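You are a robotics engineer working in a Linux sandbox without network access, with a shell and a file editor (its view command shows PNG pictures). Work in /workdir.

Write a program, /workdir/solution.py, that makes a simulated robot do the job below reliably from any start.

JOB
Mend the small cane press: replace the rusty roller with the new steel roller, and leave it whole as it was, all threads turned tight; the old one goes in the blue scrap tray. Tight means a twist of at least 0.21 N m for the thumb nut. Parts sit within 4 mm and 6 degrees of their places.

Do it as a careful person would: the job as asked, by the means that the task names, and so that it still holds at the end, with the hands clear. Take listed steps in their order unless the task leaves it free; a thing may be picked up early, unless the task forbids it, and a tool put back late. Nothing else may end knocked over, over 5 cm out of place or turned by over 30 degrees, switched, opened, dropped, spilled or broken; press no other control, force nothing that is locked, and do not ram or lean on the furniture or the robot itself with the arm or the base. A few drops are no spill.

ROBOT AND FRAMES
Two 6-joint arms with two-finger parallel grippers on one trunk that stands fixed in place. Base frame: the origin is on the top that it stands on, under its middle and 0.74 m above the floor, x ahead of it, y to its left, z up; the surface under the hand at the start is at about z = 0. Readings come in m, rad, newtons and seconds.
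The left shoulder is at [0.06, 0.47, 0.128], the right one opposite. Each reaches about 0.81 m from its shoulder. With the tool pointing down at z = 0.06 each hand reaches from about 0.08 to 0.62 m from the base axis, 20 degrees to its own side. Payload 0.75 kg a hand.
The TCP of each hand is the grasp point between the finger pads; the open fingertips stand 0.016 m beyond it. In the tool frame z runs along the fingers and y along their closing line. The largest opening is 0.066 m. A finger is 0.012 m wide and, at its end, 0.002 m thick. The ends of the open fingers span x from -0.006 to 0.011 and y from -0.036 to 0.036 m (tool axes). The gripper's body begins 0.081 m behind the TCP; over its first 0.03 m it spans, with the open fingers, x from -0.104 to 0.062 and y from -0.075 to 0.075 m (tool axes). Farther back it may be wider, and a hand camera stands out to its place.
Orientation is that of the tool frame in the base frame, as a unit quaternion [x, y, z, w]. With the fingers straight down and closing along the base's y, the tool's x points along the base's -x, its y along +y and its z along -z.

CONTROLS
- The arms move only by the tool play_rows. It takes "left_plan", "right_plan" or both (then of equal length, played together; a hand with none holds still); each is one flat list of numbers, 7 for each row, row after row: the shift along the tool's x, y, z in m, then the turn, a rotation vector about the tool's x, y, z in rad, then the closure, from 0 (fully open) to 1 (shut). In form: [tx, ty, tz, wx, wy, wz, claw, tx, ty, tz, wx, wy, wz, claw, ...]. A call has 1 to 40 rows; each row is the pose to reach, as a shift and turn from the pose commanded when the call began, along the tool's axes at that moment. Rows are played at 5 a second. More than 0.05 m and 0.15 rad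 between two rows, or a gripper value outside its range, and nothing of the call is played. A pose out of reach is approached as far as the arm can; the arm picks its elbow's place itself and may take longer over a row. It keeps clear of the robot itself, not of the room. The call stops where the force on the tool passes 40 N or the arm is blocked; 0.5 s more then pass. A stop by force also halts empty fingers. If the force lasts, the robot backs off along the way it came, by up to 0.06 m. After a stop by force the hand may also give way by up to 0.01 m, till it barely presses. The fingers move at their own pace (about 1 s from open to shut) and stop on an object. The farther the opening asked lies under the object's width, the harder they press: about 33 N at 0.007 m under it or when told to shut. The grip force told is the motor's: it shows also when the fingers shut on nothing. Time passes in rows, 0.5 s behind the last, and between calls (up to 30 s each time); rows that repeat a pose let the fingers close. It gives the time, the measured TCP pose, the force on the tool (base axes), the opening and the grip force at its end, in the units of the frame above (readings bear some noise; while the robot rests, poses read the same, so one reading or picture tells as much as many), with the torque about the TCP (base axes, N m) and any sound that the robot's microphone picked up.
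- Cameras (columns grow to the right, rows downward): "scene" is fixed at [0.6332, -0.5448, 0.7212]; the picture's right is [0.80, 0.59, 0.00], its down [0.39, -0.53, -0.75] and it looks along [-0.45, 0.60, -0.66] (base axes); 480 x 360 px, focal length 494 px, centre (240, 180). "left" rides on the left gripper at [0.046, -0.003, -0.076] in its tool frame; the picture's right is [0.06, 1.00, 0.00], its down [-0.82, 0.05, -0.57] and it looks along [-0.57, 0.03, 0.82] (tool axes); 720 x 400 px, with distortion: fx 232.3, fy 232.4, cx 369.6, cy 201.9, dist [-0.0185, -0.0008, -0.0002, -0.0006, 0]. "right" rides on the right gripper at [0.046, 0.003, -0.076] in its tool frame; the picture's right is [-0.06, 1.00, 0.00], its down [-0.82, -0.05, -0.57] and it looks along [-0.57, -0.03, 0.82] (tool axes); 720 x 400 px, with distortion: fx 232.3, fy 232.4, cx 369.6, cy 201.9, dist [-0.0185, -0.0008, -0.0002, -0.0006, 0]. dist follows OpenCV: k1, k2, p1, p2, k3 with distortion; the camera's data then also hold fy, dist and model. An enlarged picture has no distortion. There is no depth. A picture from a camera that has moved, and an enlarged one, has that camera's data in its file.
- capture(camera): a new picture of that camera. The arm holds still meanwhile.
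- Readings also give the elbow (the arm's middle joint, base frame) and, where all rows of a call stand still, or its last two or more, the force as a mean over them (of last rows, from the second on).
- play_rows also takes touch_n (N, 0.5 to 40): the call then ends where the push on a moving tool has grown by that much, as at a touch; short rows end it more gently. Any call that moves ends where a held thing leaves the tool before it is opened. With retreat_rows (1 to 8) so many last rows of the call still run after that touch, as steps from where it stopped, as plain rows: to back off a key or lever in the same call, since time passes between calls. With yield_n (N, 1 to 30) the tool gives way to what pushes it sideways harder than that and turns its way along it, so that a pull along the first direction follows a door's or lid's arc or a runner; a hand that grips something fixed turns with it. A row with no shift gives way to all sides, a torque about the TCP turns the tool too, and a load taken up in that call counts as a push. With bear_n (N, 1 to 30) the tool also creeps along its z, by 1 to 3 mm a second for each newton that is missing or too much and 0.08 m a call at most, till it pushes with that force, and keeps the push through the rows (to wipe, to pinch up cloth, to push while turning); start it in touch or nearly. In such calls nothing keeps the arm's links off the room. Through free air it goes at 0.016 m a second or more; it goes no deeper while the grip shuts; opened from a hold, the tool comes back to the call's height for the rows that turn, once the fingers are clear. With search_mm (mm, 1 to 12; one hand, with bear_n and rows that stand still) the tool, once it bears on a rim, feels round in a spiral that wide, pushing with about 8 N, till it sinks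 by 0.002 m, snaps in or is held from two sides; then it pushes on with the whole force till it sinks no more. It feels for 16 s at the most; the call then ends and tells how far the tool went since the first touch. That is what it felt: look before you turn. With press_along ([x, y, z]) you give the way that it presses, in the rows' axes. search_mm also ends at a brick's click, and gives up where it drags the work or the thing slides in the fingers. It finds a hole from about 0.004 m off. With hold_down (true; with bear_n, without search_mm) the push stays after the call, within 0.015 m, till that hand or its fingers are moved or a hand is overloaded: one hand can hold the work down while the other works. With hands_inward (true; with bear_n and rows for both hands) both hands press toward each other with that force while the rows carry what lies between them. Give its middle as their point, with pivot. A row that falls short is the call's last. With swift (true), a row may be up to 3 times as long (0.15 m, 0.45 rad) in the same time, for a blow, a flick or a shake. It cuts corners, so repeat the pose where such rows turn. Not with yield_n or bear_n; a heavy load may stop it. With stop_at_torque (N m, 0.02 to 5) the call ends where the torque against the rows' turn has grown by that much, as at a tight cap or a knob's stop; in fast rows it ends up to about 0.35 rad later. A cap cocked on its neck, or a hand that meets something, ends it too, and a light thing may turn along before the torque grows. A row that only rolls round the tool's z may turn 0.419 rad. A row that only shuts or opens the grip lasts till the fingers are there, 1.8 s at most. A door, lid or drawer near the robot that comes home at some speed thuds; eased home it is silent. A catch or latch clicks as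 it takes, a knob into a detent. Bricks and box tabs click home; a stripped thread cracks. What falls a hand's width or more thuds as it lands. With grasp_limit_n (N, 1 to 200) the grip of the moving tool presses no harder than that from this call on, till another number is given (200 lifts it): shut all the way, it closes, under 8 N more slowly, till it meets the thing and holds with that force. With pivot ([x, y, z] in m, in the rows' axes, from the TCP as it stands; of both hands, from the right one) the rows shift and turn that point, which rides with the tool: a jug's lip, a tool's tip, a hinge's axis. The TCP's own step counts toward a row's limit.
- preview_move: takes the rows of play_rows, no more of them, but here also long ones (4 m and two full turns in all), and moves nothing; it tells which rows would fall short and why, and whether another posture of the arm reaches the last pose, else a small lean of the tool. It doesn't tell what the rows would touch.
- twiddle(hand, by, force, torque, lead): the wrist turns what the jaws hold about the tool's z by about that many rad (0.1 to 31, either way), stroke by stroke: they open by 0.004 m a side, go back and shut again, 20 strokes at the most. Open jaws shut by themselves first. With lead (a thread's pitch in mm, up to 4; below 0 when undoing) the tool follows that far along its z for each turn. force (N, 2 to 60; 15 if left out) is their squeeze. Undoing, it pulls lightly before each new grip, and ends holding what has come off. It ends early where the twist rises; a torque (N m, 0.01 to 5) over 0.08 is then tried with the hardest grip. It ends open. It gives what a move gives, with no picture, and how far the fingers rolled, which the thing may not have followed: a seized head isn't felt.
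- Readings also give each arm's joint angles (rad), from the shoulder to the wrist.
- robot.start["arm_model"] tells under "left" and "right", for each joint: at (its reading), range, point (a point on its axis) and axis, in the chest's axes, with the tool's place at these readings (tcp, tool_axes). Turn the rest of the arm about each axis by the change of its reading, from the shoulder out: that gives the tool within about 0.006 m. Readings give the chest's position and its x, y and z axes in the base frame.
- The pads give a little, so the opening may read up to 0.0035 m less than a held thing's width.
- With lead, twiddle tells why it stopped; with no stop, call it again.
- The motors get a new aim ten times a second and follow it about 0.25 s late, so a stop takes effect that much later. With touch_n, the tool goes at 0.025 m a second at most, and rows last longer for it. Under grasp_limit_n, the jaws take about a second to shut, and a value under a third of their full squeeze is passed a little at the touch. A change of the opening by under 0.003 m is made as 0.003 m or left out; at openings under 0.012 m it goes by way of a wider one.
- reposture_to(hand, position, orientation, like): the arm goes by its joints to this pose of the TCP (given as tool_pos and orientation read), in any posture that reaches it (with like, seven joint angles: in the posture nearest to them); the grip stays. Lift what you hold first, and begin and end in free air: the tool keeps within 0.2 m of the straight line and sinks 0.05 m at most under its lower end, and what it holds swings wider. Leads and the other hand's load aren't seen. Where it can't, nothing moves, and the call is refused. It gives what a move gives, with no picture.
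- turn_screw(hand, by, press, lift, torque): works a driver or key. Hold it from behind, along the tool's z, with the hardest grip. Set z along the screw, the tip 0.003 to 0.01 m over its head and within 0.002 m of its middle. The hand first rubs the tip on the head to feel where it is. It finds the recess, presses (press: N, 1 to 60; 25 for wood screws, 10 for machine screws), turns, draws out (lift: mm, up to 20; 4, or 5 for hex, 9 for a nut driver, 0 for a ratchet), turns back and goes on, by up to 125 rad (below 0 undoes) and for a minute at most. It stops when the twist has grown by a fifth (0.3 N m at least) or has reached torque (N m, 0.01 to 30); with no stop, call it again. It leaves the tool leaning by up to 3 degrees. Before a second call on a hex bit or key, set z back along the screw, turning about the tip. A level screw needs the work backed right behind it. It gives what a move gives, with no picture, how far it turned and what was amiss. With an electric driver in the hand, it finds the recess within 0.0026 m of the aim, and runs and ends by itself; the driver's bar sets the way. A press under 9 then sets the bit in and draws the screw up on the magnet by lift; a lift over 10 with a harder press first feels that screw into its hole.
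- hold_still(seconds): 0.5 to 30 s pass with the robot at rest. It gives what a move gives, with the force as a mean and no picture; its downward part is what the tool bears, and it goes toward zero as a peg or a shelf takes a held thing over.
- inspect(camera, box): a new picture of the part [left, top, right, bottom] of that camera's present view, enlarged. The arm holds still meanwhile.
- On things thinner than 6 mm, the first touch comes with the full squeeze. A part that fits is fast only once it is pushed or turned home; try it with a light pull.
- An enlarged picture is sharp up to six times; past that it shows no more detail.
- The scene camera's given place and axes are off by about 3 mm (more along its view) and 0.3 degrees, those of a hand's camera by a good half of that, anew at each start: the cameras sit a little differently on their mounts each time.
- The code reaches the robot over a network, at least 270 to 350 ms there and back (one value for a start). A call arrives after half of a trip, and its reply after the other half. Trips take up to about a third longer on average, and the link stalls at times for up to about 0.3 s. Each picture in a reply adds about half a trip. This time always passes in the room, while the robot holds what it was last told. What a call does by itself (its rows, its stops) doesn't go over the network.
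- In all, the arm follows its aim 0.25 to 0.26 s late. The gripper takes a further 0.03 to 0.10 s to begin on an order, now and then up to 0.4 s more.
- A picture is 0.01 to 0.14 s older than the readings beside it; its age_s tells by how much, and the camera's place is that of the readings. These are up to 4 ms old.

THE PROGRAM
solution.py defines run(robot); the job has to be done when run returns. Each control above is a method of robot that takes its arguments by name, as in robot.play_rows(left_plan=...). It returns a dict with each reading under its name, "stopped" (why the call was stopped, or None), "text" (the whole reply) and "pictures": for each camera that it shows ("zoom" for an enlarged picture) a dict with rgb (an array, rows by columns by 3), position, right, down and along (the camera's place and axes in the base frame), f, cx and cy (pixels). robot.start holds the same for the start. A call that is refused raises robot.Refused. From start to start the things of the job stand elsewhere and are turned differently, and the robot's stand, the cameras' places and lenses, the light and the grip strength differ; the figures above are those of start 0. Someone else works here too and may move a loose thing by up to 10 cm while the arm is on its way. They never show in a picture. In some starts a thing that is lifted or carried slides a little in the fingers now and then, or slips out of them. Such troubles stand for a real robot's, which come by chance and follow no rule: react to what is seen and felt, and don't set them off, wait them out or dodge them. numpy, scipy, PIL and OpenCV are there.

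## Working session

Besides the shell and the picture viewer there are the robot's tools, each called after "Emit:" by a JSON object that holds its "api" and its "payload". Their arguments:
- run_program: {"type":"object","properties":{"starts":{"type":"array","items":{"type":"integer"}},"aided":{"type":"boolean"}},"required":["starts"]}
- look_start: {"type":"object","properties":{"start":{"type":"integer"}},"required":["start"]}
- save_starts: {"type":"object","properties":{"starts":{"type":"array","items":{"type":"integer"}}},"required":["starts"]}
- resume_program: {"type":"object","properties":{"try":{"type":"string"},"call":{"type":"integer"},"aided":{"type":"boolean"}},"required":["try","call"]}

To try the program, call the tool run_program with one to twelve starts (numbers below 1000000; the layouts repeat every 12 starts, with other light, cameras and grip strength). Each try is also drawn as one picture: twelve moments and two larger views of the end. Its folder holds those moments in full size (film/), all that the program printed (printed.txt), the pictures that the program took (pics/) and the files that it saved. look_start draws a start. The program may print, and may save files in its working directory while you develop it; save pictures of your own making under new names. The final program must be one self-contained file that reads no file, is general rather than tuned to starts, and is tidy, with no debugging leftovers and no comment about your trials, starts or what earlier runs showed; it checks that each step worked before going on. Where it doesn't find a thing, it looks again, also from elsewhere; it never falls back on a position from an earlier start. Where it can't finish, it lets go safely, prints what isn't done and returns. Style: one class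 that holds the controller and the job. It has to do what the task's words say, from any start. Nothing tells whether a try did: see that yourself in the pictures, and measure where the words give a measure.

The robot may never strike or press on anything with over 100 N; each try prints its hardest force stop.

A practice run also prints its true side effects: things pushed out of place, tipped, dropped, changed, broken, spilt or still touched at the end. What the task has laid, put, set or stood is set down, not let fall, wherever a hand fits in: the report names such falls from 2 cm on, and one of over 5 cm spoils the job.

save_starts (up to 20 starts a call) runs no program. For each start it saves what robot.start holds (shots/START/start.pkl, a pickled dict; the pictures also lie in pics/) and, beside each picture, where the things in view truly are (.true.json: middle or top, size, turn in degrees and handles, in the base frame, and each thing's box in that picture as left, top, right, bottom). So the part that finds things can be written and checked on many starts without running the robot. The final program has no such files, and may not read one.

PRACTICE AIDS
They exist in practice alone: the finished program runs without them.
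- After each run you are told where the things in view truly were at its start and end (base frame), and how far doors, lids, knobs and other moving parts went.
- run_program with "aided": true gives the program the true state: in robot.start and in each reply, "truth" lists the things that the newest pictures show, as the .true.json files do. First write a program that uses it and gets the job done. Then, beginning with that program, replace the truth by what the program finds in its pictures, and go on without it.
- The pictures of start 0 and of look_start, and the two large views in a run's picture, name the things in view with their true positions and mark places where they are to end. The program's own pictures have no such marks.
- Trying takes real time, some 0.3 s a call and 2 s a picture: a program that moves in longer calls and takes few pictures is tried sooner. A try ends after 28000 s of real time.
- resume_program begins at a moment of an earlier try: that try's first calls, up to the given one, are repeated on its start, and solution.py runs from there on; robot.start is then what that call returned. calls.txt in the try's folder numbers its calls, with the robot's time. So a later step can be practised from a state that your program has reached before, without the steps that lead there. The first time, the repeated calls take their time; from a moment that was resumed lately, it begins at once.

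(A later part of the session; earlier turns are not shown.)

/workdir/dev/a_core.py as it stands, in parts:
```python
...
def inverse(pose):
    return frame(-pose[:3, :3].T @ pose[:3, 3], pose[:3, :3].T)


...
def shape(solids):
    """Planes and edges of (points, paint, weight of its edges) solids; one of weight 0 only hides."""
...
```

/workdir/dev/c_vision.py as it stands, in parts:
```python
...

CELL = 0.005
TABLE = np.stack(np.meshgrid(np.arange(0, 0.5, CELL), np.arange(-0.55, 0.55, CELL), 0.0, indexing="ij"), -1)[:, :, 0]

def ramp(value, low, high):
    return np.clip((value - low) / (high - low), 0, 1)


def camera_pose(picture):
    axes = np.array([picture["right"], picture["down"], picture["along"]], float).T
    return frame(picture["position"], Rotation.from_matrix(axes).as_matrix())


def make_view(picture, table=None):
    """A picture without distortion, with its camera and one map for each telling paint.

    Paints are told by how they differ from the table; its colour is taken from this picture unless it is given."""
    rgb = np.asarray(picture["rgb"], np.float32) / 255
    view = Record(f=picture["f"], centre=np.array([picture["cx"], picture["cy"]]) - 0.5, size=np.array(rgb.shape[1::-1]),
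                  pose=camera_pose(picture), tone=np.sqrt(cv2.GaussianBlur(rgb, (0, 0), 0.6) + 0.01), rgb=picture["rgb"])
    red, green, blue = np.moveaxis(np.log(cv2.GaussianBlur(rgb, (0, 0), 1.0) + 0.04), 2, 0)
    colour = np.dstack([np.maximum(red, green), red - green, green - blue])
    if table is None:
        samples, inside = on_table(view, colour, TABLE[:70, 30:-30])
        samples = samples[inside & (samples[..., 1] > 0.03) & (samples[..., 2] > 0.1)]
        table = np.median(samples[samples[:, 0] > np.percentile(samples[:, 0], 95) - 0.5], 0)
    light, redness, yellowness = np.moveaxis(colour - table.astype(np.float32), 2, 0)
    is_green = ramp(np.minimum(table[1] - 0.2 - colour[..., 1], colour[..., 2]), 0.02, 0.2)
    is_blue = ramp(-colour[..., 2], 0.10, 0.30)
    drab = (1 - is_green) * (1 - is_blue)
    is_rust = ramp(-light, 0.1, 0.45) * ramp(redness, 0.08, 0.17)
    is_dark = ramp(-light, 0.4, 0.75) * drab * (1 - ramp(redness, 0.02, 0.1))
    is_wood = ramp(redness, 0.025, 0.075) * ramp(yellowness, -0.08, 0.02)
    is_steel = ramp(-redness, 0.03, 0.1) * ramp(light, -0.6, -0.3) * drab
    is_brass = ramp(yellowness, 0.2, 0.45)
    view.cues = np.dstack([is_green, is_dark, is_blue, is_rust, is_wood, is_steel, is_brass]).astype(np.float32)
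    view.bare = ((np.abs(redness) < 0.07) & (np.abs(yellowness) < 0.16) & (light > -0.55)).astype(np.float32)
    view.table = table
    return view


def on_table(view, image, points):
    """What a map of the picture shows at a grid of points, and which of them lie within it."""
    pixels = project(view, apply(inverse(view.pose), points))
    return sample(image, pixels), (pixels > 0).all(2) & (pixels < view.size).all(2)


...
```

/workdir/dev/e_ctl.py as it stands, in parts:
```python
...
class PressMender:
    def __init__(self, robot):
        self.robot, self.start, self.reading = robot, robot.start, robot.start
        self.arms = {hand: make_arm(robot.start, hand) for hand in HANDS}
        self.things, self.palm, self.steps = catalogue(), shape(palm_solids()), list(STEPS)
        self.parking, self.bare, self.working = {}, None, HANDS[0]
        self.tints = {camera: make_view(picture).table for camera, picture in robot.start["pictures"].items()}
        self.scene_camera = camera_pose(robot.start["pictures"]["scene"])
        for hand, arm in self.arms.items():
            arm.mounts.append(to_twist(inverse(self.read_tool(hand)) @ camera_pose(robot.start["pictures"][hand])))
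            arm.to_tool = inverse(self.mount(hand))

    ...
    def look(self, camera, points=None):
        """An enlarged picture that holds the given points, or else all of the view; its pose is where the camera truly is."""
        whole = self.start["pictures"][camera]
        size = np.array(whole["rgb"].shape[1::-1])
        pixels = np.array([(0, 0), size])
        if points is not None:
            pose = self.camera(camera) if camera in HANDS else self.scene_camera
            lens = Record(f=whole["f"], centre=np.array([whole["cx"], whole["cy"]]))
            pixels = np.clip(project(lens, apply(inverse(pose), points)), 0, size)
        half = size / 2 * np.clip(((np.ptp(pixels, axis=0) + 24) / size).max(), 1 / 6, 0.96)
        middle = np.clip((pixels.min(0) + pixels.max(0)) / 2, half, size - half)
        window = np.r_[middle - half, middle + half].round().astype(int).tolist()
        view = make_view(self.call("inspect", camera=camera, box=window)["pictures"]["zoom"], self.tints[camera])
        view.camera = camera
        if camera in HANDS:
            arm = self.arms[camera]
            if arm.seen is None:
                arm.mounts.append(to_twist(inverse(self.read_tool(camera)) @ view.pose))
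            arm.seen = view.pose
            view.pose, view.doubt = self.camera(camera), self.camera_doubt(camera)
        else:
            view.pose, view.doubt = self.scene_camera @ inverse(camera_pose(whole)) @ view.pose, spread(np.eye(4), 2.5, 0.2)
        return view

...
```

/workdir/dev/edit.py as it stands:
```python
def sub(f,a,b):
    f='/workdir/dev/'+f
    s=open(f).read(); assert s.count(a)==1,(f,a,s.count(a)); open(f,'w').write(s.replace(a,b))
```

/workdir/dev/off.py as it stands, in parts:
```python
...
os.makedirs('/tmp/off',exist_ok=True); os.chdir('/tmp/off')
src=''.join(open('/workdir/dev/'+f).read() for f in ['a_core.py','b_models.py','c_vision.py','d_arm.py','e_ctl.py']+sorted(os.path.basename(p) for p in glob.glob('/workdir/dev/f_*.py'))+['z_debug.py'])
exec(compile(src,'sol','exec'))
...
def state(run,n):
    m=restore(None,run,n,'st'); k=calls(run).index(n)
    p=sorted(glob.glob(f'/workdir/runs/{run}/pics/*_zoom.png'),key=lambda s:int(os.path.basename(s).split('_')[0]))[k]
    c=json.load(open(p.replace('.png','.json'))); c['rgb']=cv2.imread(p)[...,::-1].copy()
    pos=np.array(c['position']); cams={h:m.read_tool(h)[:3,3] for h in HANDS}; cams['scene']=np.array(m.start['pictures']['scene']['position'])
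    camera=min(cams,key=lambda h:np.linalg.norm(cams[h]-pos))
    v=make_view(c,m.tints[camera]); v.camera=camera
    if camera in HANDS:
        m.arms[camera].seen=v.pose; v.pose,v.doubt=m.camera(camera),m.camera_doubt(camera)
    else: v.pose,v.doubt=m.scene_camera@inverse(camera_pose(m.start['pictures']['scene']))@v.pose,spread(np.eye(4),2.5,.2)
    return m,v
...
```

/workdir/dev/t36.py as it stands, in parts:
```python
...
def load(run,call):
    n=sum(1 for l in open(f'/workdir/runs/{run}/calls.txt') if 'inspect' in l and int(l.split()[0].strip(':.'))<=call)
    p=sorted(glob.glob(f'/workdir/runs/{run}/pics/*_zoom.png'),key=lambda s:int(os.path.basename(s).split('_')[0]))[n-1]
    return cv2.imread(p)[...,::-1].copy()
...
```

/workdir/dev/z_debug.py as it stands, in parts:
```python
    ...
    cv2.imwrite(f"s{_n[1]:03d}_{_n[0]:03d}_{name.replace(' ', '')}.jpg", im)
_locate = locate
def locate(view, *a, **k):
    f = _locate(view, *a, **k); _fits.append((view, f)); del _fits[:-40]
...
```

View /tmp/a.png

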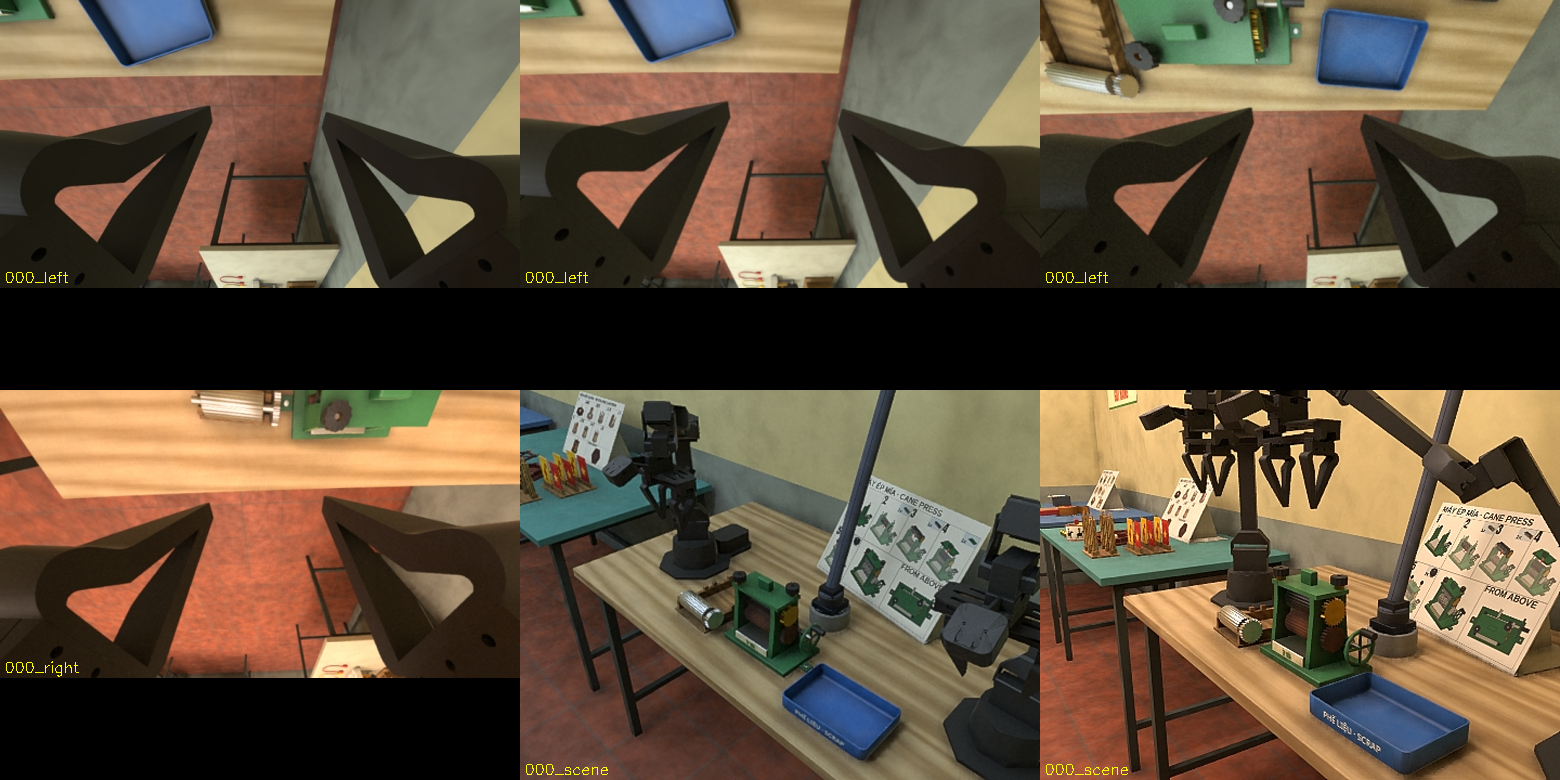

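```bash
cd /workdir/dev && cp c_vision.py old/c_vision_030.py && cp e_ctl.py old/e_ctl_030.py && cp f_job.py old/f_job_030.py && cp z_debug.py old/z_debug_030.py && cat > _e.py <<'E'
from edit import sub
s=open('c_vision.py').read()
a,b=s.index('def make_view('),s.index('def on_table(')
new='''def make_lens(picture):
    return Record(f=picture["f"], centre=np.array([picture["cx"], picture["cy"]]) - 0.5,
                  size=np.array(picture["rgb"].shape[1::-1]), pose=camera_pose(picture))


def white_balance(picture):
    """The gains that give the table its usual colour; it is the largest of the light things in a picture."""
    samples, inside = on_table(make_lens(picture), cv2.GaussianBlur(picture["rgb"], (0, 0), 1.0), TABLE[:70, 30:-30])
    samples = np.log(samples[inside] + 0.5)
    light = samples[:, :2].sum(1)
    unlike = samples - np.median(samples[light >= np.percentile(light, 70)], 0)
    return TABLE_COLOUR / np.exp(np.median(samples[(np.ptp(unlike, axis=1) < 0.2) & (unlike.mean(1) > -0.5)], 0))


def hues(rgb):
    red, green, blue = np.moveaxis(np.log(rgb + 0.04), -1, 0)
    return np.dstack([np.maximum(red, green), red - green, green - blue])


def make_view(picture, gains):
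    """A picture without distortion, with its camera and a map for each paint, told by how it differs from the table."""
    view, rgb = make_lens(picture), np.float32(picture["rgb"] * gains)
    light, redness, yellowness = np.moveaxis(hues(cv2.GaussianBlur(rgb, (0, 0), 1.0)) - hues(TABLE_COLOUR), 2, 0)
    is_green = ramp(np.minimum(-0.2 - redness, yellowness + 0.33), 0.02, 0.2)
    is_blue = ramp(-yellowness, 0.43, 0.63)
    drab = (1 - is_green) * (1 - is_blue)
    is_rust = ramp(-light, 0.1, 0.45) * ramp(redness, 0.08, 0.17)
    is_dark = ramp(-light, 0.4, 0.75) * drab * (1 - ramp(redness, 0.02, 0.1))
    is_wood = ramp(redness, 0.025, 0.075) * ramp(yellowness, -0.08, 0.02)
    is_steel = ramp(-redness, 0.03, 0.1) * ramp(light, -0.6, -0.3) * drab
    is_brass = ramp(yellowness, 0.2, 0.45)
    view.tone = np.sqrt(cv2.GaussianBlur(rgb, (0, 0), 0.6) + 0.01)
    view.cues = np.dstack([is_green, is_dark, is_blue, is_rust, is_wood, is_steel, is_brass])
    view.bare = np.float32((np.abs(redness) < 0.07) & (np.abs(yellowness) < 0.16) & (light > -0.55))
    return view


'''
s=s[:a]+new+s[b:]
s=s.replace('CELL = 0.005\n','CELL, TABLE_COLOUR = 0.005, np.float32([0.72, 0.6, 0.42])\n')
open('c_vision.py','w').write(s)
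sub('e_ctl.py','self.tints = {camera: make_view(picture).table for','self.gains = {camera: white_balance(picture) for')
sub('e_ctl.py','self.tints[camera]','self.gains[camera]')
sub('e_ctl.py','''        whole = self.start["pictures"][camera]
        size = np.array(whole["rgb"].shape[1::-1])
        pixels = np.array([(0, 0), size])
''','''        lens = make_lens(self.start["pictures"][camera])
        size, pixels = lens.size, np.array([(0, 0), lens.size])
''')
sub('e_ctl.py','''            lens = Record(f=whole["f"], centre=np.array([whole["cx"], whole["cy"]]))
''','')
sub('e_ctl.py','inverse(camera_pose(whole))','inverse(lens.pose)')
sub('z_debug.py','_locate = locate\n','''_make_view = make_view
def make_view(picture, gains):
    v = _make_view(picture, gains); v.rgb = picture["rgb"]
    return v
_locate = locate
''')
sub('off.py','m.tints[camera]','m.gains[camera]')
E
python3 _e.py && cat > t39.py <<'E'
from off import *
import pickle
oldns=dict(globals()); exec(open('/workdir/dev/old/c_vision_030.py').read(),oldns)
rows=[]
for d in sorted(glob.glob('/workdir/shots/*'),key=lambda s:int(os.path.basename(s)))+sorted(glob.glob('/workdir/runs/030_start*')+glob.glob('/workdir/runs/018_start*')):
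    for c in ('scene','left','right'):
        p=json.load(open(f'{d}/pics/000_{c}.json')); p['rgb']=cv2.imread(f'{d}/pics/000_{c}.png')[...,::-1].copy()
        g=white_balance(p); t=np.float32(TABLE_COLOUR/g/255); o=oldns['make_view'](p); v=make_view(p,g)
        assert v.cues.dtype==np.float32 and v.tone.dtype==np.float32
        rows.append((os.path.basename(d),c,*(hues(t)[0,0]-o.table),*np.abs(v.cues-o.cues).mean((0,1))))
a=np.array([r[2:] for r in rows])
for q in (0,2,50,98,100): print(q,np.percentile(a,q,axis=0).round(3))
for r in rows:
    if np.abs(r[3:5]).max()>0.025 or abs(r[2])>0.1: print(r[:2],np.round(r[2:],2))
E
OMP_NUM_THREADS=1 python3 t39.py
```

```text
0 [-0.01 -0.16 -0.61  0.    0.    0.    0.    0.    0.    0.  ]
2 [-0.   -0.01 -0.    0.    0.    0.    0.    0.    0.    0.  ]
50 [0.01 0.   0.01 0.   0.   0.   0.   0.01 0.01 0.  ]
98 [0.03 0.01 0.02 0.01 0.02 0.   0.02 0.04 0.04 0.  ]
100 [1.37 0.02 0.03 0.04 0.36 0.01 0.11 0.07 0.57 0.  ]
('1046', 'left') [ 0.   -0.04 -0.    0.    0.02  0.    0.    0.07  0.04  0.  ]
('1084', 'left') [ 0.03 -0.    0.03  0.    0.    0.    0.01  0.05  0.01  0.  ]
('1088', 'left') [ 0.01 -0.03  0.01  0.    0.    0.    0.    0.05  0.03  0.  ]
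('030_start36', 'right') [ 1.37 -0.16 -0.61  0.04  0.36  0.    0.11  0.01  0.58  0.  ]
```

```bash
cd /workdir/dev && cat > _e.py <<'E'
from edit import sub
sub('c_vision.py','''    return TABLE_COLOUR / np.exp(np.median(samples[(np.ptp(unlike, axis=1) < 0.2) & (unlike.mean(1) > -0.5)], 0))
''','''    table = samples[(np.ptp(unlike, axis=1) < 0.2) & (unlike.mean(1) > -0.5)]
    return TABLE_COLOUR / np.exp(np.median(table[:, 1]) + np.median(table - table[:, 1:2], 0))
''')
E
python3 _e.py && OMP_NUM_THREADS=1 python3 t39.py && python3 - <<'E'
import pickle, numpy as np
rows=pickle.load(open('/tmp/tints.pkl','rb'))
for c in ('scene','left','right'):
    R=[r for r in rows if r[1]==c]
    for title,key in (('dark',lambda r:r[5]),('bright',lambda r:-r[5]),('noisy',lambda r:-r[9]/r[5]),('blur',lambda r:r[10]),('red',lambda r:-r[7])):
        print(c,title,[(r[0][-7:],round(float(abs(key(r))),2)) for r in sorted(R,key=key)[:5]])
E
```

```text
0 [-0.01 -0.17 -0.62  0.    0.    0.    0.    0.    0.    0.  ]
2 [-0.01 -0.01 -0.    0.    0.    0.    0.    0.    0.    0.  ]
50 [ 0.   -0.   -0.    0.    0.    0.    0.    0.01  0.    0.  ]
98 [0.03 0.   0.01 0.01 0.02 0.   0.02 0.03 0.02 0.  ]
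100 [1.37 0.   0.01 0.04 0.36 0.01 0.11 0.08 0.57 0.  ]
('1046', 'left') [ 0.   -0.04 -0.01  0.    0.02  0.    0.    0.07  0.04  0.  ]
('1087', 'left') [ 0.02 -0.04 -0.01  0.    0.01  0.    0.01  0.08  0.03  0.  ]
('1088', 'left') [ 0.01 -0.03  0.01  0.    0.    0.    0.    0.05  0.03  0.  ]
('030_start36', 'right') [ 1.37 -0.17 -0.62  0.04  0.36  0.    0.11  0.02  0.57  0.  ]
scene dark [('1067', 0.42), ('1008', 0.42), ('1086', 0.44), ('4', 0.44), ('1096', 0.45)]
scene bright [('1039', 0.68), ('10', 0.65), ('1010', 0.64), ('start24', 0.63), ('start37', 0.62)]
scene noisy [('1093', 3.89), ('start16', 3.83), ('1022', 3.78), ('1034', 3.71), ('1024', 3.69)]
scene blur [('1030', 0.34), ('1039', 0.35), ('1001', 0.35), ('start44', 0.35), ('1028', 0.35)]
scene red [('1084', 0.29), ('1006', 0.27), ('1039', 0.27), ('0', 0.26), ('1096', 0.26)]
left dark [('1045', 0.49), ('1056', 0.51), ('1038', 0.52), ('1081', 0.53), ('1067', 0.53)]
left bright [('1046', 0.84), ('start24', 0.83), ('1088', 0.82), ('1087', 0.82), ('1028', 0.79)]
left noisy [('1036', 2.27), ('1031', 2.25), ('start47', 2.25), ('1074', 2.23), ('1008', 2.1)]
left blur [('1077', 0.1), ('1071', 0.11), ('1006', 0.11), ('2', 0.11), ('start41', 0.11)]
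left red [('1069', 0.28), ('1058', 0.27), ('1053', 0.26), ('start13', 0.25), ('1059', 0.25)]
right dark [('start43', 0.46), ('1094', 0.48), ('1088', 0.48), ('start20', 0.49), ('1097', 0.51)]
right bright [('1027', 0.76), ('start41', 0.74), ('1046', 0.74), ('1068', 0.74), ('start44', 0.74)]
right noisy [('1097', 2.54), ('1036', 2.46), ('start43', 2.28), ('1045', 2.25), ('1008', 2.25)]
right blur [('1046', 0.09), ('1049', 0.1), ('1076', 0.1), ('2', 0.1), ('1071', 0.11)]
right red [('1089', 0.31), ('1084', 0.26), ('1005', 0.25), ('1014', 0.24), ('8', 0.24)]
```

```bash
cd /workdir/runs && for s in 42 43 47; do echo == $s; grep -n "SETBACK" 030_start$s/trace.txt | cut -c1-160; done; grep -n -B12 -A8 "SETBACK" 030_start42/trace.txt | sed 's/  */ /g; s/\[ /[/g' | cut -c1-210 | head -50
```

```text
== 42
284:[289] SETBACK the right hand was stopped on its way 
367:[370] SETBACK the right hand was stopped on its way 
== 43
154:[157] SETBACK the right hand was stopped on its way 
== 47
318:[323] SETBACK the new roller does not go down to its place 
272-[278] play left 5 to [-62.8 255.4 235. ] miss [0.2 -1. 1. ] [-0. 0.1 0.1] F [-0.4, -1.0, -6.9] gap 59.8 at [-63.8 255.3 234. ]
273-[279] play left 14 to [61.1 559.6 260. ] miss [-1.3 -0.2 5.4] [1.1 -1.1 -0.3] F [-6.7, -2.9, -5.0] gap 59.8 at [60.9 558.3 254.6]
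274-[280] play right 14 to [107.1 -208. 235. ] miss [-2.9 1.5 3.3] [0.4 0.9 0. ] F [-8.0, -8.1, -5.7] gap 63.4 at [105.1 -205.5 231.7]
275-[281] sight right rest fit 0.66 least 0.66 paint 0.78 len 2835 at [24. -189.3 1. ] yaw 10.7 
276-[282] sight right new roller fit 0.71 least 0.45 paint 0.45 len 641 at [100.5 -174.9 37.9] yaw 10.9 off [-0.1 0.1 0.9] [-0. -0. 0.2] 
277-[283] play right 8 to [99.3 -169. 88.9] miss [-0.3 -0.7 -2.6] [0.1 0.1 -0.2] F [1.1, 1.6, 4.9] gap 63.4 at [100. -168.6 91.5]
278-[284] sight right rest fit 0.69 least 0.65 paint 0.73 len 1875 at [24.3 -189. 2. ] yaw 10.2 
279-[285] sight right new roller fit 0.86 least 0.76 paint 0.45 len 791 at [101.1 -175. 38.4] yaw 10.8 off [0.2 0. -0.4] [-0. 0. 0.3] 
280-[286] play right 1 to [100. -169.1 82.4] miss [0. 0.2 -1.1] [0.1 0.1 0.3] F [0.5, 1.6, 4.5] gap 63.4 at [99.7 -169.2 83.5]
281-[287] play right 8 to [100. -169.1 39.4] miss [0.2 -1.2 -0.8] [0.1 -0.4 0.3] F [1.0, 2.0, 4.0] gap 63.4 at [101.1 -169.1 40.2]
282-[289] * play_rows t=620 ['stopped in row 6 (right hand): the held thing left the tool; the commanded pose is now the measured one']
283-[289] play right 5 to [101. -169. 69.2] miss [-0.2 -0.1 -5.3] [0.5 -0.3 -0.2] F [-2.0, -1.6, -0.2] gap 0.2 at [101.1 -168.9 74.5]
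284:[289] SETBACK the right hand was stopped on its way 
285-[289] checkpoint setback t=620 cpu 54
286-[292] play right 17 to [101.3 -168.8 210. ] miss [0.2 0.8 3.5] [-0.6 0.4 -0.2] F [-0.3, 0.5, -5.5] gap 54.1 at [100.5 -169.1 206.5]
287-[293] play right 2 to [100.5 -169.1 235. ] miss [-0.5 0.2 -1.9] [0.2 -0.2 -0. ] F [-0.7, -1.7, -6.0] gap 54.1 at [100.2 -168.7 236.9]
288-[294] play right 9 to [75.2 -203.9 235. ] miss [-0.3 -0.5 -1.5] [0.3 -0.4 -0.1] F [7.4, 9.5, 3.7] gap 54.1 at [75.8 -204. 236.5]
289-[295] sight right new roller REJECTED fit 0.39 least 0.31 paint 0.01 len 57 at [0.3 -0.8 93.3] yaw 0.2 
290-[295] sight right new roller fit 0.63 least 0.58 paint 0.51 len 423 at [102.3 -176.7 38. ] yaw 10.3 
291-[295] sight right new roller none 
292-[296] sight right new roller fit 0.46 least 0.45 paint 0.49 len 700 at [102. -177. 38.2] yaw 9.7 off [-0.4 -0.2 0.2] [0.1 -0. -0.6] 
--
355-[359] play right 2 to [1.3 2. 235. ] miss [-0.2 0.6 0.6] [-0.2 0.2 -0. ] F [-5.9, -18.4, -8.8] gap 64.0 at [0.7 2.2 234.4]
356-[360] play right 10 to [30.4 -223. 235. ] miss [-0.3 -0.6 -1.8] [-0.1 -1.1 0.3] F [6.4, 9.7, 4.2] gap 64.0 at [30.9 -222.6 236.8]
357-[361] sight right rest fit 0.71 least 0.65 paint 0.89 len 2719 at [23.9 -190.2 0.9] yaw 10.2 
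358-[362] sight right top roller fit 0.63 least 0.40 paint 0.86 len 665 at [22.9 -189.4 38. ] yaw 10.4 off [-0.1 1.3 -0.2] [0.1 0. -0.1] 
359-[363] play right 8 to [21.8 -183.4 89. ] miss [-0.7 1.8 1.5] [-0.6 0. 0. ] F [1.0, 1.0, 4.6] gap 64.0 at [20. -183.1 87.5]
360-[364] sight right rest fit 0.71 least 0.68 paint 0.84 len 1456 at [24.7 -189.8 1.1] yaw 10.2 
361-[365] sight right top roller fit 0.74 least 0.64 paint 0.90 len 824 at [23.7 -190. 39.3] yaw 10.5 off [-0.2 -1.1 1. ] [0.3 0. 0.1] 
362-[366] play right 1 to [22.6 -184.1 83.3] miss [-0.2 0.4 0.2] [0. 0. -0.] F [0.6, 2.6, 4.0] gap 64.0 at [22.2 -184. 83. ]
363-[367] play right 8 to [22.6 -184.1 40.3] miss [0.2 -0.1 -1.7] [0.2 -0.2 0. ] F [0.2, 1.2, 5.5] gap 64.0 at [22.8 -184.3 42. ]
364-[369] play right 5 to [23. -184.5 71.5] miss [2.8 3. 7. ] [-0.8 0.8 -0.2] F [0.3, 0.7, -13.0] gap 42.2 at [20.6 -187.7 64.5]
365-[370] * play_rows t=769 ['stopped in row 6 (right hand): the held thing left the tool; the commanded pose is now the measured one']
366-[370] play right 14 to [20.6 -187.7 204.5] miss [-0.9 -0.9 81.8] [0.6 -0.7 0.1] F [0.0, -0.2, 0.7] gap 0.0 at [20.5 -187.7 122.7]
367:[370] SETBACK the right hand was stopped on its way 
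368-[370] checkpoint setback t=769 cpu 71
369-[373] play right 11 to [20.2 -188.1 210. ] miss [-0.2 0.4 3.3] [-0.4 0.4 -0.1] F [0.4, 1.5, -6.8] gap 53.9 at [19.8 -187.9 206.7]
370-[374] play right 2 to [19.8 -187.9 235. ] miss [0.5 0.8 -0.3] [0. -0.2 -0. ] F [1.0, 0.3, -6.2] gap 53.9 at [19.1 -188.6 235.3]
371-[375] play right 8 to [-1. -226. 235.] miss [-1. -0.8 -3.4] [0.1 -0.7 -0.2] F [4.6, 7.9, 2.0] gap 53.9 at [0.3 -225.6 238.4]
372-[376] sight right top roller REJECTED fit 0.42 least 0.42 paint 0.16 len 52 at [-0.1 -0.5 130.2] yaw 0.1 
373-[376] sight right top roller fit 0.83 least 0.75 paint 0.90 len 391 at [20.7 -187.7 39.3] yaw 10.5 
374-[376] sight right top roller none 
375-[377] sight right top roller fit 0.78 least 0.65 paint 0.88 len 607 at [20.7 -187.6 39.9] yaw 10.3 off [-0. 0.1 0.6] [-0.1 0. -0.2] 
```

```bash
cd /workdir/runs && sed -n 150,154p 030_start43/trace.txt | sed 's/  */ /g; s/\[ /[/g' | cut -c1-170; echo; sed -n 286,345p 030_start47/trace.txt | sed 's/  */ /g; s/\[ /[/g' | cut -c1-190
```

```text
[154] play right 1 to [0. 0. 169.] miss [1. -0.8 2.1] [0.1 0.4 0. ] F [-0.2, -0.7, -6.5] gap 37.8 at [0.8 -1. 166.9]
[155] play right 1 to [0. -0. 169.] miss [0.2 0.4 0.7] [0.2 0.2 -0. ] F [0.4, 0.7, -2.6] gap 37.8 at [-0.4 -0.2 168.3]
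[157] * play_rows t=362 ['stopped in row 6 (right hand): the held thing left the tool; the commanded pose is now the measured one']
[157] play right 5 to [-0.6 0.1 199.4] miss [0.2 -0.4 4.9] [-0.1 0.6 0. ] F [-0.5, -1.2, -1.0] gap 0.0 at [-0.2 -0.2 194.5]
[157] SETBACK the right hand was stopped on its way 

[293] play right 2 to [0.1 4.2 166. ] miss [-0. -2.4 6.6] [0.3 0.6 -0.1] F [5.7, 21.4, -2.3] gap 40.9 at [2.4 4.4 159.5]
[294] play right 1 to [0.1 4.2 166. ] miss [0.2 -0.9 1.5] [0.1 0.1 -0.1] F [2.8, 11.7, -7.0] gap 40.9 at [1. 4. 164.6]
[295] play right 1 to [0.1 4.2 166. ] miss [0.5 -0.7 0.8] [0.1 0.1 -0.1] F [2.5, 8.0, -7.8] gap 40.9 at [0.8 3.7 165.2]
[296] play right 1 to [0.1 4.2 166. ] miss [0.4 -0.6 0.1] [-0. -0. -0.1] F [5.2, 15.5, -4.4] gap 40.9 at [0.7 3.8 165.9]
[297] play right 2 to [0.1 4.2 160.9] miss [0.3 -0.7 0.5] [0.1 -0.1 -0.1] F [6.6, 19.5, -1.8] gap 40.9 at [0.7 3.9 160.4]
[298] play right 2 to [-0.2 4.3 155.4] miss [0.3 -0.6 -2.3] [0.1 -0.2 -0.1] F [2.9, 5.8, 0.2] gap 40.9 at [0.3 4. 157.7]
[299] play right 2 to [-0.4 4.4 151.5] miss [-0.4 0. -3. ] [0.1 -0.2 -0.1] F [1.9, 4.8, -0.7] gap 40.9 at [-0.4 4.7 154.5]
[300] play right 2 to [-0.1 4.2 147.4] miss [-0.5 0.4 -4. ] [0.1 -0.2 -0.1] F [1.1, 4.4, 0.6] gap 40.9 at [-0.5 4.5 151.4]
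[301] held new roller fit 0.83 least 0.82 n 5 change [0. -0. -0.1] [0. 0.1 -0. ] now [-1.2 0. -4. ] tilt -2.0 at [-0.6 -0.1 154.4] 
[302] play right 2 to [0.1 4.2 146.4] miss [-0. 0.3 -2.7] [0.1 -0.1 0.1] F [0.7, 5.7, -2.2] gap 40.9 at [-0.2 4.1 149.1]
[303] play right 2 to [0.2 4.2 142.7] miss [-0.1 -0.9 -4.5] [0.2 -0.2 0.1] F [1.5, 3.8, -0.4] gap 40.9 at [1.1 4.2 147.2]
[304] play right 2 to [-0.3 4.3 139.3] miss [-0.6 -0.4 -3.4] [0.2 -0.2 -0.2] F [1.9, 5.0, -1.0] gap 40.9 at [0.1 4.8 142.7]
[305] play right 2 to [-0.3 4. 134.5] miss [-1.4 -0.4 -4.2] [0.3 -0.5 -0.3] F [1.8, 2.9, -1.2] gap 40.9 at [0.1 5.2 138.8]
[306] play right 2 to [-0.3 3.5 130.1] miss [-0.6 -0.1 -3.5] [-0.1 -0.3 -0.1] F [0.4, 4.4, -0.9] gap 40.9 at [-0.2 3.9 133.6]
[307] play right 2 to [-0.2 3.6 125. ] miss [-0.3 0.1 -3.5] [-0.1 -0.4 0. ] F [1.9, 5.3, -1.2] gap 40.9 at [-0.3 3.8 128.6]
[308] play right 2 to [-0. 3.8 120. ] miss [0.4 0.5 -4.3] [-0.1 -0.5 0. ] F [0.7, 5.1, -0.7] gap 40.9 at [-0.6 3.3 124.3]
[309] play right 2 to [0.3 4.3 115.3] miss [-0.3 0.4 -6.7] [0. -0.7 0.1] F [-0.2, 1.8, -1.3] gap 40.9 at [-0.1 4.3 122. ]
[310] play right 3 to [0.4 4.2 111.7] miss [0.3 -1.1 -6.4] [0.6 -0.8 -0.2] F [-1.4, -2.6, -4.0] gap 40.9 at [1.5 3.6 118.1]
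[311] play right 3 to [-0.3 4.5 107.2] miss [0.7 -1.2 -6.5] [0.4 -0.9 -0.2] F [0.5, 2.2, 0.6] gap 40.9 at [0.9 3.6 113.7]
[312] play right 3 to [-0.8 4.8 102.6] miss [-0.7 -1. -7.5] [0.1 -1. -0.2] F [-2.7, -8.3, -4.7] gap 40.6 at [0.2 5.2 110.1]
[313] play right 3 to [-0.8 4.3 98.2] miss [-1. -1.3 -7.2] [0.1 -0.8 -0.1] F [0.5, -1.5, -1.8] gap 40.6 at [0.5 5. 105.5]
[314] play right 3 to [-1.1 3.9 93.4] miss [-1.2 -1.3 -7.2] [0.2 -0.9 -0.1] F [0.6, 1.5, -0.6] gap 40.6 at [0.3 4.8 100.7]
[315] play right 3 to [-1.2 3.6 88.5] miss [-1. -1.3 -8.1] [0.2 -0.9 -0.1] F [-0.4, 1.8, -0.1] gap 40.6 at [0.2 4.3 96.7]
[316] play right 3 to [-1.2 3.5 84. ] miss [-1.3 -1.2 -6.9] [0.2 -0.9 -0.1] F [0.8, -1.3, -0.9] gap 40.6 at [0. 4.6 91. ]
[317] play right 3 to [-1.2 3.3 78.7] miss [-0.2 -1.1 -6.5] [0.4 -0.9 -0.1] F [1.9, 4.1, -0.1] gap 40.9 at [-0.1 3.3 85.2]
[318] play right 3 to [-1.1 3.8 73.3] miss [-0.6 -1.1 -7.8] [0.4 -0.7 -0.1] F [-1.3, -6.8, -2.8] gap 40.9 at [0. 4.1 81.1]
[319] play right 3 to [-1.1 3.8 68.7] miss [-2.1 -1.3 -8. ] [0.3 -1.1 -0.1] F [0.5, 0.4, -0.1] gap 40.6 at [0.2 5.7 76.8]
[320] play right 3 to [-1.2 3.1 64.1] miss [-1.9 -1.2 -8.5] [0.6 -1. 0. ] F [1.7, 1.4, -0.4] gap 40.6 at [-0. 4.7 72.7]
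[321] play right 3 to [-1.2 2.8 59.7] miss [-2.5 -1.1 -10.8] [0.6 -1.3 -0.1] F [-0.2, -2.8, 2.3] gap 40.6 at [-0. 5. 70.6]
[322] play right 3 to [-1.1 2.4 57.6] miss [-3. -1.2 -12.8] [0.6 -1.3 -0.1] F [2.2, 4.6, 10.0] gap 40.6 at [0.1 5. 70.5]
[323] held new roller fit 0.79 least 0.77 n 5 change [0.1 0. -0. ] [0. -2.2 0.1] now [-1. 0.1 -4.1] tilt 0.2 at [-0. 0. 73.2] 
[323] ended new roller 7.2 [-0. 0. 73.2] 
[323] SETBACK the new roller does not go down to its place 
[323] checkpoint setback t=685 cpu 59
[325] play right 18 to [0.1 5. 210. ] miss [2.4 0.4 -2.4] [0.2 -0.2 -0.1] F [-5.5, -16.3, -13.2] gap 40.6 at [-0.3 2.5 212.3]
[326] held new roller fit 0.80 least 0.79 n 5 change [0.1 -0.1 -0.1] [-0. 0.2 0.1] now [-0.9 -0. -4.1] tilt 0.1 at [-0.5 -2.7 215.1] 
[327] play right 2 to [-0.4 2.5 235. ] miss [1.5 0.4 -3.3] [-0. -0.3 0. ] F [-5.9, -18.9, -14.4] gap 40.6 at [-0.8 0.8 238.2]
[328] play right 4 to [90.2 -35.2 235. ] miss [0.6 -0.2 -0.7] [1.3 -3.4 0.2] F [10.1, 18.4, 3.1] gap 40.6 at [90.4 -35.8 235.7]
[329] press right ok fit 0.77 len 877 change [-0.2 -0.2 -0. ] [0. 0.1 0.1]
[330] play right 4 to [0. 4.4 235. ] miss [-2. 1.6 -0.8] [1.1 -2.6 -0.4] F [-3.4, -11.7, -8.6] gap 40.6 at [-1.7 6.3 235.8]
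[331] play right 4 to [0. 4.4 176.9] miss [-1.7 0. -0.7] [0. -0.2 0.1] F [1.1, 2.7, 0.0] gap 40.6 at [-0. 6.1 177.6]
[332] held new roller fit 0.84 least 0.83 n 5 change [-0. 0. 0.] [0. 0. -0.1] now [-0.9 0. -4.1] tilt 0.1 at [-0.1 1. 180.4] 
[333] play right 2 to [0.1 4.4 165.9] miss [0.8 -0.8 6.8] [-0.5 0.6 0. ] F [5.8, 19.2, -2.0] gap 40.6 at [0.9 3.6 159.1]
[334] play right 1 to [0.1 4.4 165.9] miss [1.2 -0.4 5.1] [-0.2 0.7 0.1] F [1.0, 0.6, -9.8] gap 40.6 at [0.4 3.2 160.8]
[335] play right 1 to [0.1 4.4 165.9] miss [1. -0.3 4.1] [-0.1 0.6 0.1] F [0.9, 0.0, -10.5] gap 40.6 at [0.3 3.4 161.8]
[336] play right 1 to [0.1 4.4 165.9] miss [0.9 0.8 3.2] [-0.4 0.5 -0.2] F [0.1, -2.0, -11.4] gap 40.6 at [-0.8 3.5 162.7]
[337] play right 1 to [0.1 4.4 165.9] miss [0.6 0.5 2.4] [-0. 0.5 -0.2] F [1.1, -2.9, -9.9] gap 40.6 at [-0.5 3.7 163.5]
[338] play right 1 to [0.1 4.4 165.9] miss [-0.9 -0. 2.1] [0.1 0. 0.2] F [5.3, 18.2, -1.9] gap 40.6 at [0.1 5.3 163.8]
[339] play right 2 to [0.1 4.4 158.8] miss [0.1 0.2 1.6] [-0. 0.2 0.2] F [5.6, 17.3, -1.4] gap 40.6 at [-0.2 4.2 157.3]
[340] play right 2 to [0.2 4.4 152.3] miss [0.7 -0.1 2.4] [-0. 0.2 0.2] F [5.4, 17.0, -1.6] gap 40.6 at [0.3 3.8 149.9]
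[341] held new roller fit 0.85 least 0.84 n 5 change [0. 0. -0.2] [0. 0.1 -0.1] now [-0.9 0.1 -4.3] tilt -0.0 at [0.2 -1.3 153.4] 
[342] play right 2 to [0.1 4.4 145.1] miss [0.1 -0.5 -2.1] [0.1 -0.2 0.1] F [3.9, 12.9, -1.7] gap 40.6 at [0.6 4.3 147.2]
[343] play right 2 to [-0.2 4.4 141.1] miss [0.2 1. -0.8] [0.1 0. -0.2] F [0.8, 2.5, -0.6] gap 40.6 at [-1.1 4.2 141.9]
[344] play right 2 to [0.4 4.5 136. ] miss [0. 0.5 -2.2] [-0. -0.1 -0.5] F [-0.6, 1.8, -0.4] gap 40.6 at [-0.1 4.4 138.2]
[345] play right 2 to [0.5 4.4 131.6] miss [0.6 -1.4 -1.1] [0.2 0.1 -0.2] F [0.0, 2.8, -0.4] gap 40.6 at [1.9 3.9 132.7]
[346] play right 2 to [-0.4 4.7 126.4] miss [-0.1 -0.4 -1.1] [0.2 0.1 0.1] F [0.2, 1.3, -0.7] gap 40.6 at [-0. 4.8 127.5]
[347] play right 2 to [-0.4 4.4 121.3] miss [0.6 0.4 0.8] [-0.1 0.2 -0.3] F [1.8, 5.2, -1.6] gap 40.6 at [-0.8 3.8 120.5]
[348] play right 2 to [0. 4.7 115.3] miss [0.4 0.4 -0.1] [0.1 0.2 0. ] F [0.2, 0.8, -1.9] gap 40.6 at [-0.4 4.3 115.4]
[349] play right 2 to [0.3 4.7 110.2] miss [0.9 -0.7 -0.8] [0.1 0. 0. ] F [0.6, 1.4, -0.7] gap 40.6 at [1. 3.9 111.1]
[350] play right 2 to [-0.2 5. 105.6] miss [1. -0.6 -2.4] [0. -0.1 0.1] F [1.0, 1.5, -0.8] gap 40.6 at [0.5 4. 108. ]
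```

```bash
cd /workdir/runs && grep -h "ended new roller" 030_start*/trace.txt 018_start*/trace.txt | sed 's/  */ /g; s/\[ /[/g' | cut -c1-80 | tr '\n' ';'; echo; sed -n 346,364p 030_start47/trace.txt | sed 's/  */ /g; s/\[ /[/g' | cut -c1-170; awk 'length>125{print FILENAME": "FNR": "length}' /workdir/dev/{a_core,b_models,c_vision,d_arm,e_ctl,f_job}.py | wc -l;  awk 'length>120{print FILENAME": "FNR": "length}' /workdir/dev/{a_core,b_models,c_vision,d_arm,e_ctl,f_job}.py | wc -l; python3 -m pyflakes --version
```

```text
[300] ended new roller 1.8 [0.4 -0. 67.8] ;[304] ended new roller 1.9 [-0.3 -0.3 67.9] ;[309] ended new roller 1.3 [0.2 0.3 67.3] ;[312] ended new roller 2.1 [-0.1 0.1 68.1] ;[314] ended new roller 1.0 [0.9 -0.4 67. ] ;[352] ended new roller 0.8 [0.4 -0.8 66.8] ;[335] ended new roller 0.7 [-0.2 0.9 66.7] ;[328] ended new roller 1.3 [0.2 0.7 67.3] ;[317] ended new roller 1.4 [0.5 1.5 67.4] ;[325] ended new roller 1.9 [-0. 0.3 67.9] ;[323] ended new roller 7.2 [-0. 0. 73.2] ;[361] ended new roller 0.7 [0.1 0.4 66.7] ;[283] ended new roller 5.6 [0.4 -0.1 71.6] T[0 4 70]/90/2;[320] ended new roller 5.1 [-0.2 0.1 71.1] T[0 4 70]/90/1;[354] ended new roller 4.4 [0.5 0.5 70.4] T[0 4 69]/90/0;[369] ended new roller 1.3 [55.7 -280.9 38.4] T[57 -277 36]/62/0;[421] ended new roller 1.7 [0.2 0.6 67.7] T[0 4 66]/90/0;[284] ended new roller 1.7 [0.5 0.5 67.7] T[0 5 67]/90/1;[292] ended new roller 1.6 [-0.3 0.8 67.6] T[0 5 66]/90/0;[283] ended new roller 0.8 [-0.1 0.6 66.8] T[0 4 66]/90/0;[292] ended new roller 1.3 [-0. 0.7 67.3] T[0 5 66]/90/1;[295] ended new roller 2.1 [-0. 0.1 68.1] T[0 4 67]/90/1;[290] ended new roller 0.8 [0.3 0.1 66.8] T[0 4 66]/90/0;[295] ended new roller 3.5 [0.4 -0. 69.5] T[0 4 69]/90/1;[305] ended new roller 1.8 [0. 1.5 67.8] T[0 5 67]/90/1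;[299] ended new roller 1.0 [0.5 1.3 67. ] T[0 5 66]/90/1;[309] ended new roller 2.6 [0.2 -0.3 68.6] T[0 3 68]/90/1;[298] ended new roller 0.8 [0.5 0.7 66.8] T[0 4 66]/90/0;
[351] play right 2 to [-0.4 5.1 101.5] miss [0.6 -0.4 -2.8] [0. -0.1 0.1] F [1.2, 1.8, -0.2] gap 40.6 at [0. 4.5 104.3]
[352] play right 2 to [-0.4 5.1 97.2] miss [-0.2 -0.6 -2. ] [-0.1 -0.1 0.1] F [0.5, 1.9, -0.9] gap 40.6 at [0.2 5.3 99.2]
[353] play right 2 to [-0.5 4.6 92.1] miss [1.5 -0.3 -0.3] [0.1 0.2 -0.1] F [1.1, 3.8, -0.7] gap 40.6 at [-0.1 3.1 92.4]
[354] play right 2 to [-0.4 5.2 86.2] miss [1.8 -0.3 -0.7] [0.1 0.2 0.1] F [0.5, -0.8, -1.3] gap 40.6 at [-0. 3.4 86.9]
[355] play right 2 to [-0.3 5.7 81. ] miss [0.3 -0.5 -2.1] [0. -0.1 -0.2] F [0.2, 1.3, -0.5] gap 40.6 at [0.1 5.4 83.1]
[356] play right 2 to [-0.4 5.2 76.6] miss [0.7 -0.4 -1.7] [0. -0.1 -0.2] F [0.4, 0.4, -1.3] gap 40.6 at [0. 4.5 78.3]
[357] play right 2 to [-0.3 5.1 71.7] miss [-0.3 -0.3 -2.2] [0. -0.1 -0.2] F [0.6, 0.4, -0.6] gap 40.6 at [0. 5.4 73.9]
[358] play right 2 to [-0.3 4.6 67. ] miss [0.2 -0.2 -1.9] [0.1 -0.1 -0. ] F [1.4, 2.0, -0.7] gap 40.6 at [-0.1 4.3 68.9]
[359] play right 2 to [-0.2 4.6 62. ] miss [0.2 -0.3 -1.9] [0.1 -0.1 -0. ] F [2.2, 1.6, 1.4] gap 40.6 at [0.1 4.4 63.9]
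[360] play right 2 to [-0.2 4.6 57. ] miss [-0.8 -0.3 -6.5] [0.2 -0.4 -0. ] F [0.7, -2.0, 7.9] gap 40.6 at [0.1 5.4 63.5]
[361] play right 2 to [-0.2 4.1 54.3] miss [-1.4 -0.4 -9.1] [0.2 -0.4 -0. ] F [0.5, 1.7, 13.2] gap 40.6 at [0.2 5.5 63.4]
[361] ended new roller 0.7 [0.1 0.4 66.7] 
[364] play right 12 to [0.6 4.7 203.5] miss [0.3 1.3 -5.9] [-0. -0.4 -0.1] F [-4.8, -17.6, -8.2] gap 59.7 at [-0.8 4.3 209.4]
[365] press right ok fit 0.77 len 2120 change [-0.3 0.1 -0.2] [0. 0. -0.1]
[366] sight right new roller fit 0.74 least 0.55 paint 0.49 len 434 at [-0.2 0.3 66.6] yaw -0.1 off [-0.2 1. 0.6] [-0.2 0. -0.1] 
[366] checkpoint new roller on press t=756 cpu 65
[368] play right 2 to [-1. 4.5 235. ] miss [1.4 1.2 4.4] [0.5 -1.6 -0.1] F [0.9, 2.4, -4.5] gap 63.7 at [-2.2 3.1 230.6]
[369] play right 13 to [-4.1 -308.9 235. ] miss [0.4 0.8 -4. ] [-0. -2. 0.] F [6.0, 7.2, 4.3] gap 63.7 at [-5. -309.1 239. ]
[370] sight right rest fit 0.74 least 0.73 paint 0.92 len 2652 at [3.2 -277.1 1.5] yaw -13.1 
24
46
python3.13: No module named pyflakes
```

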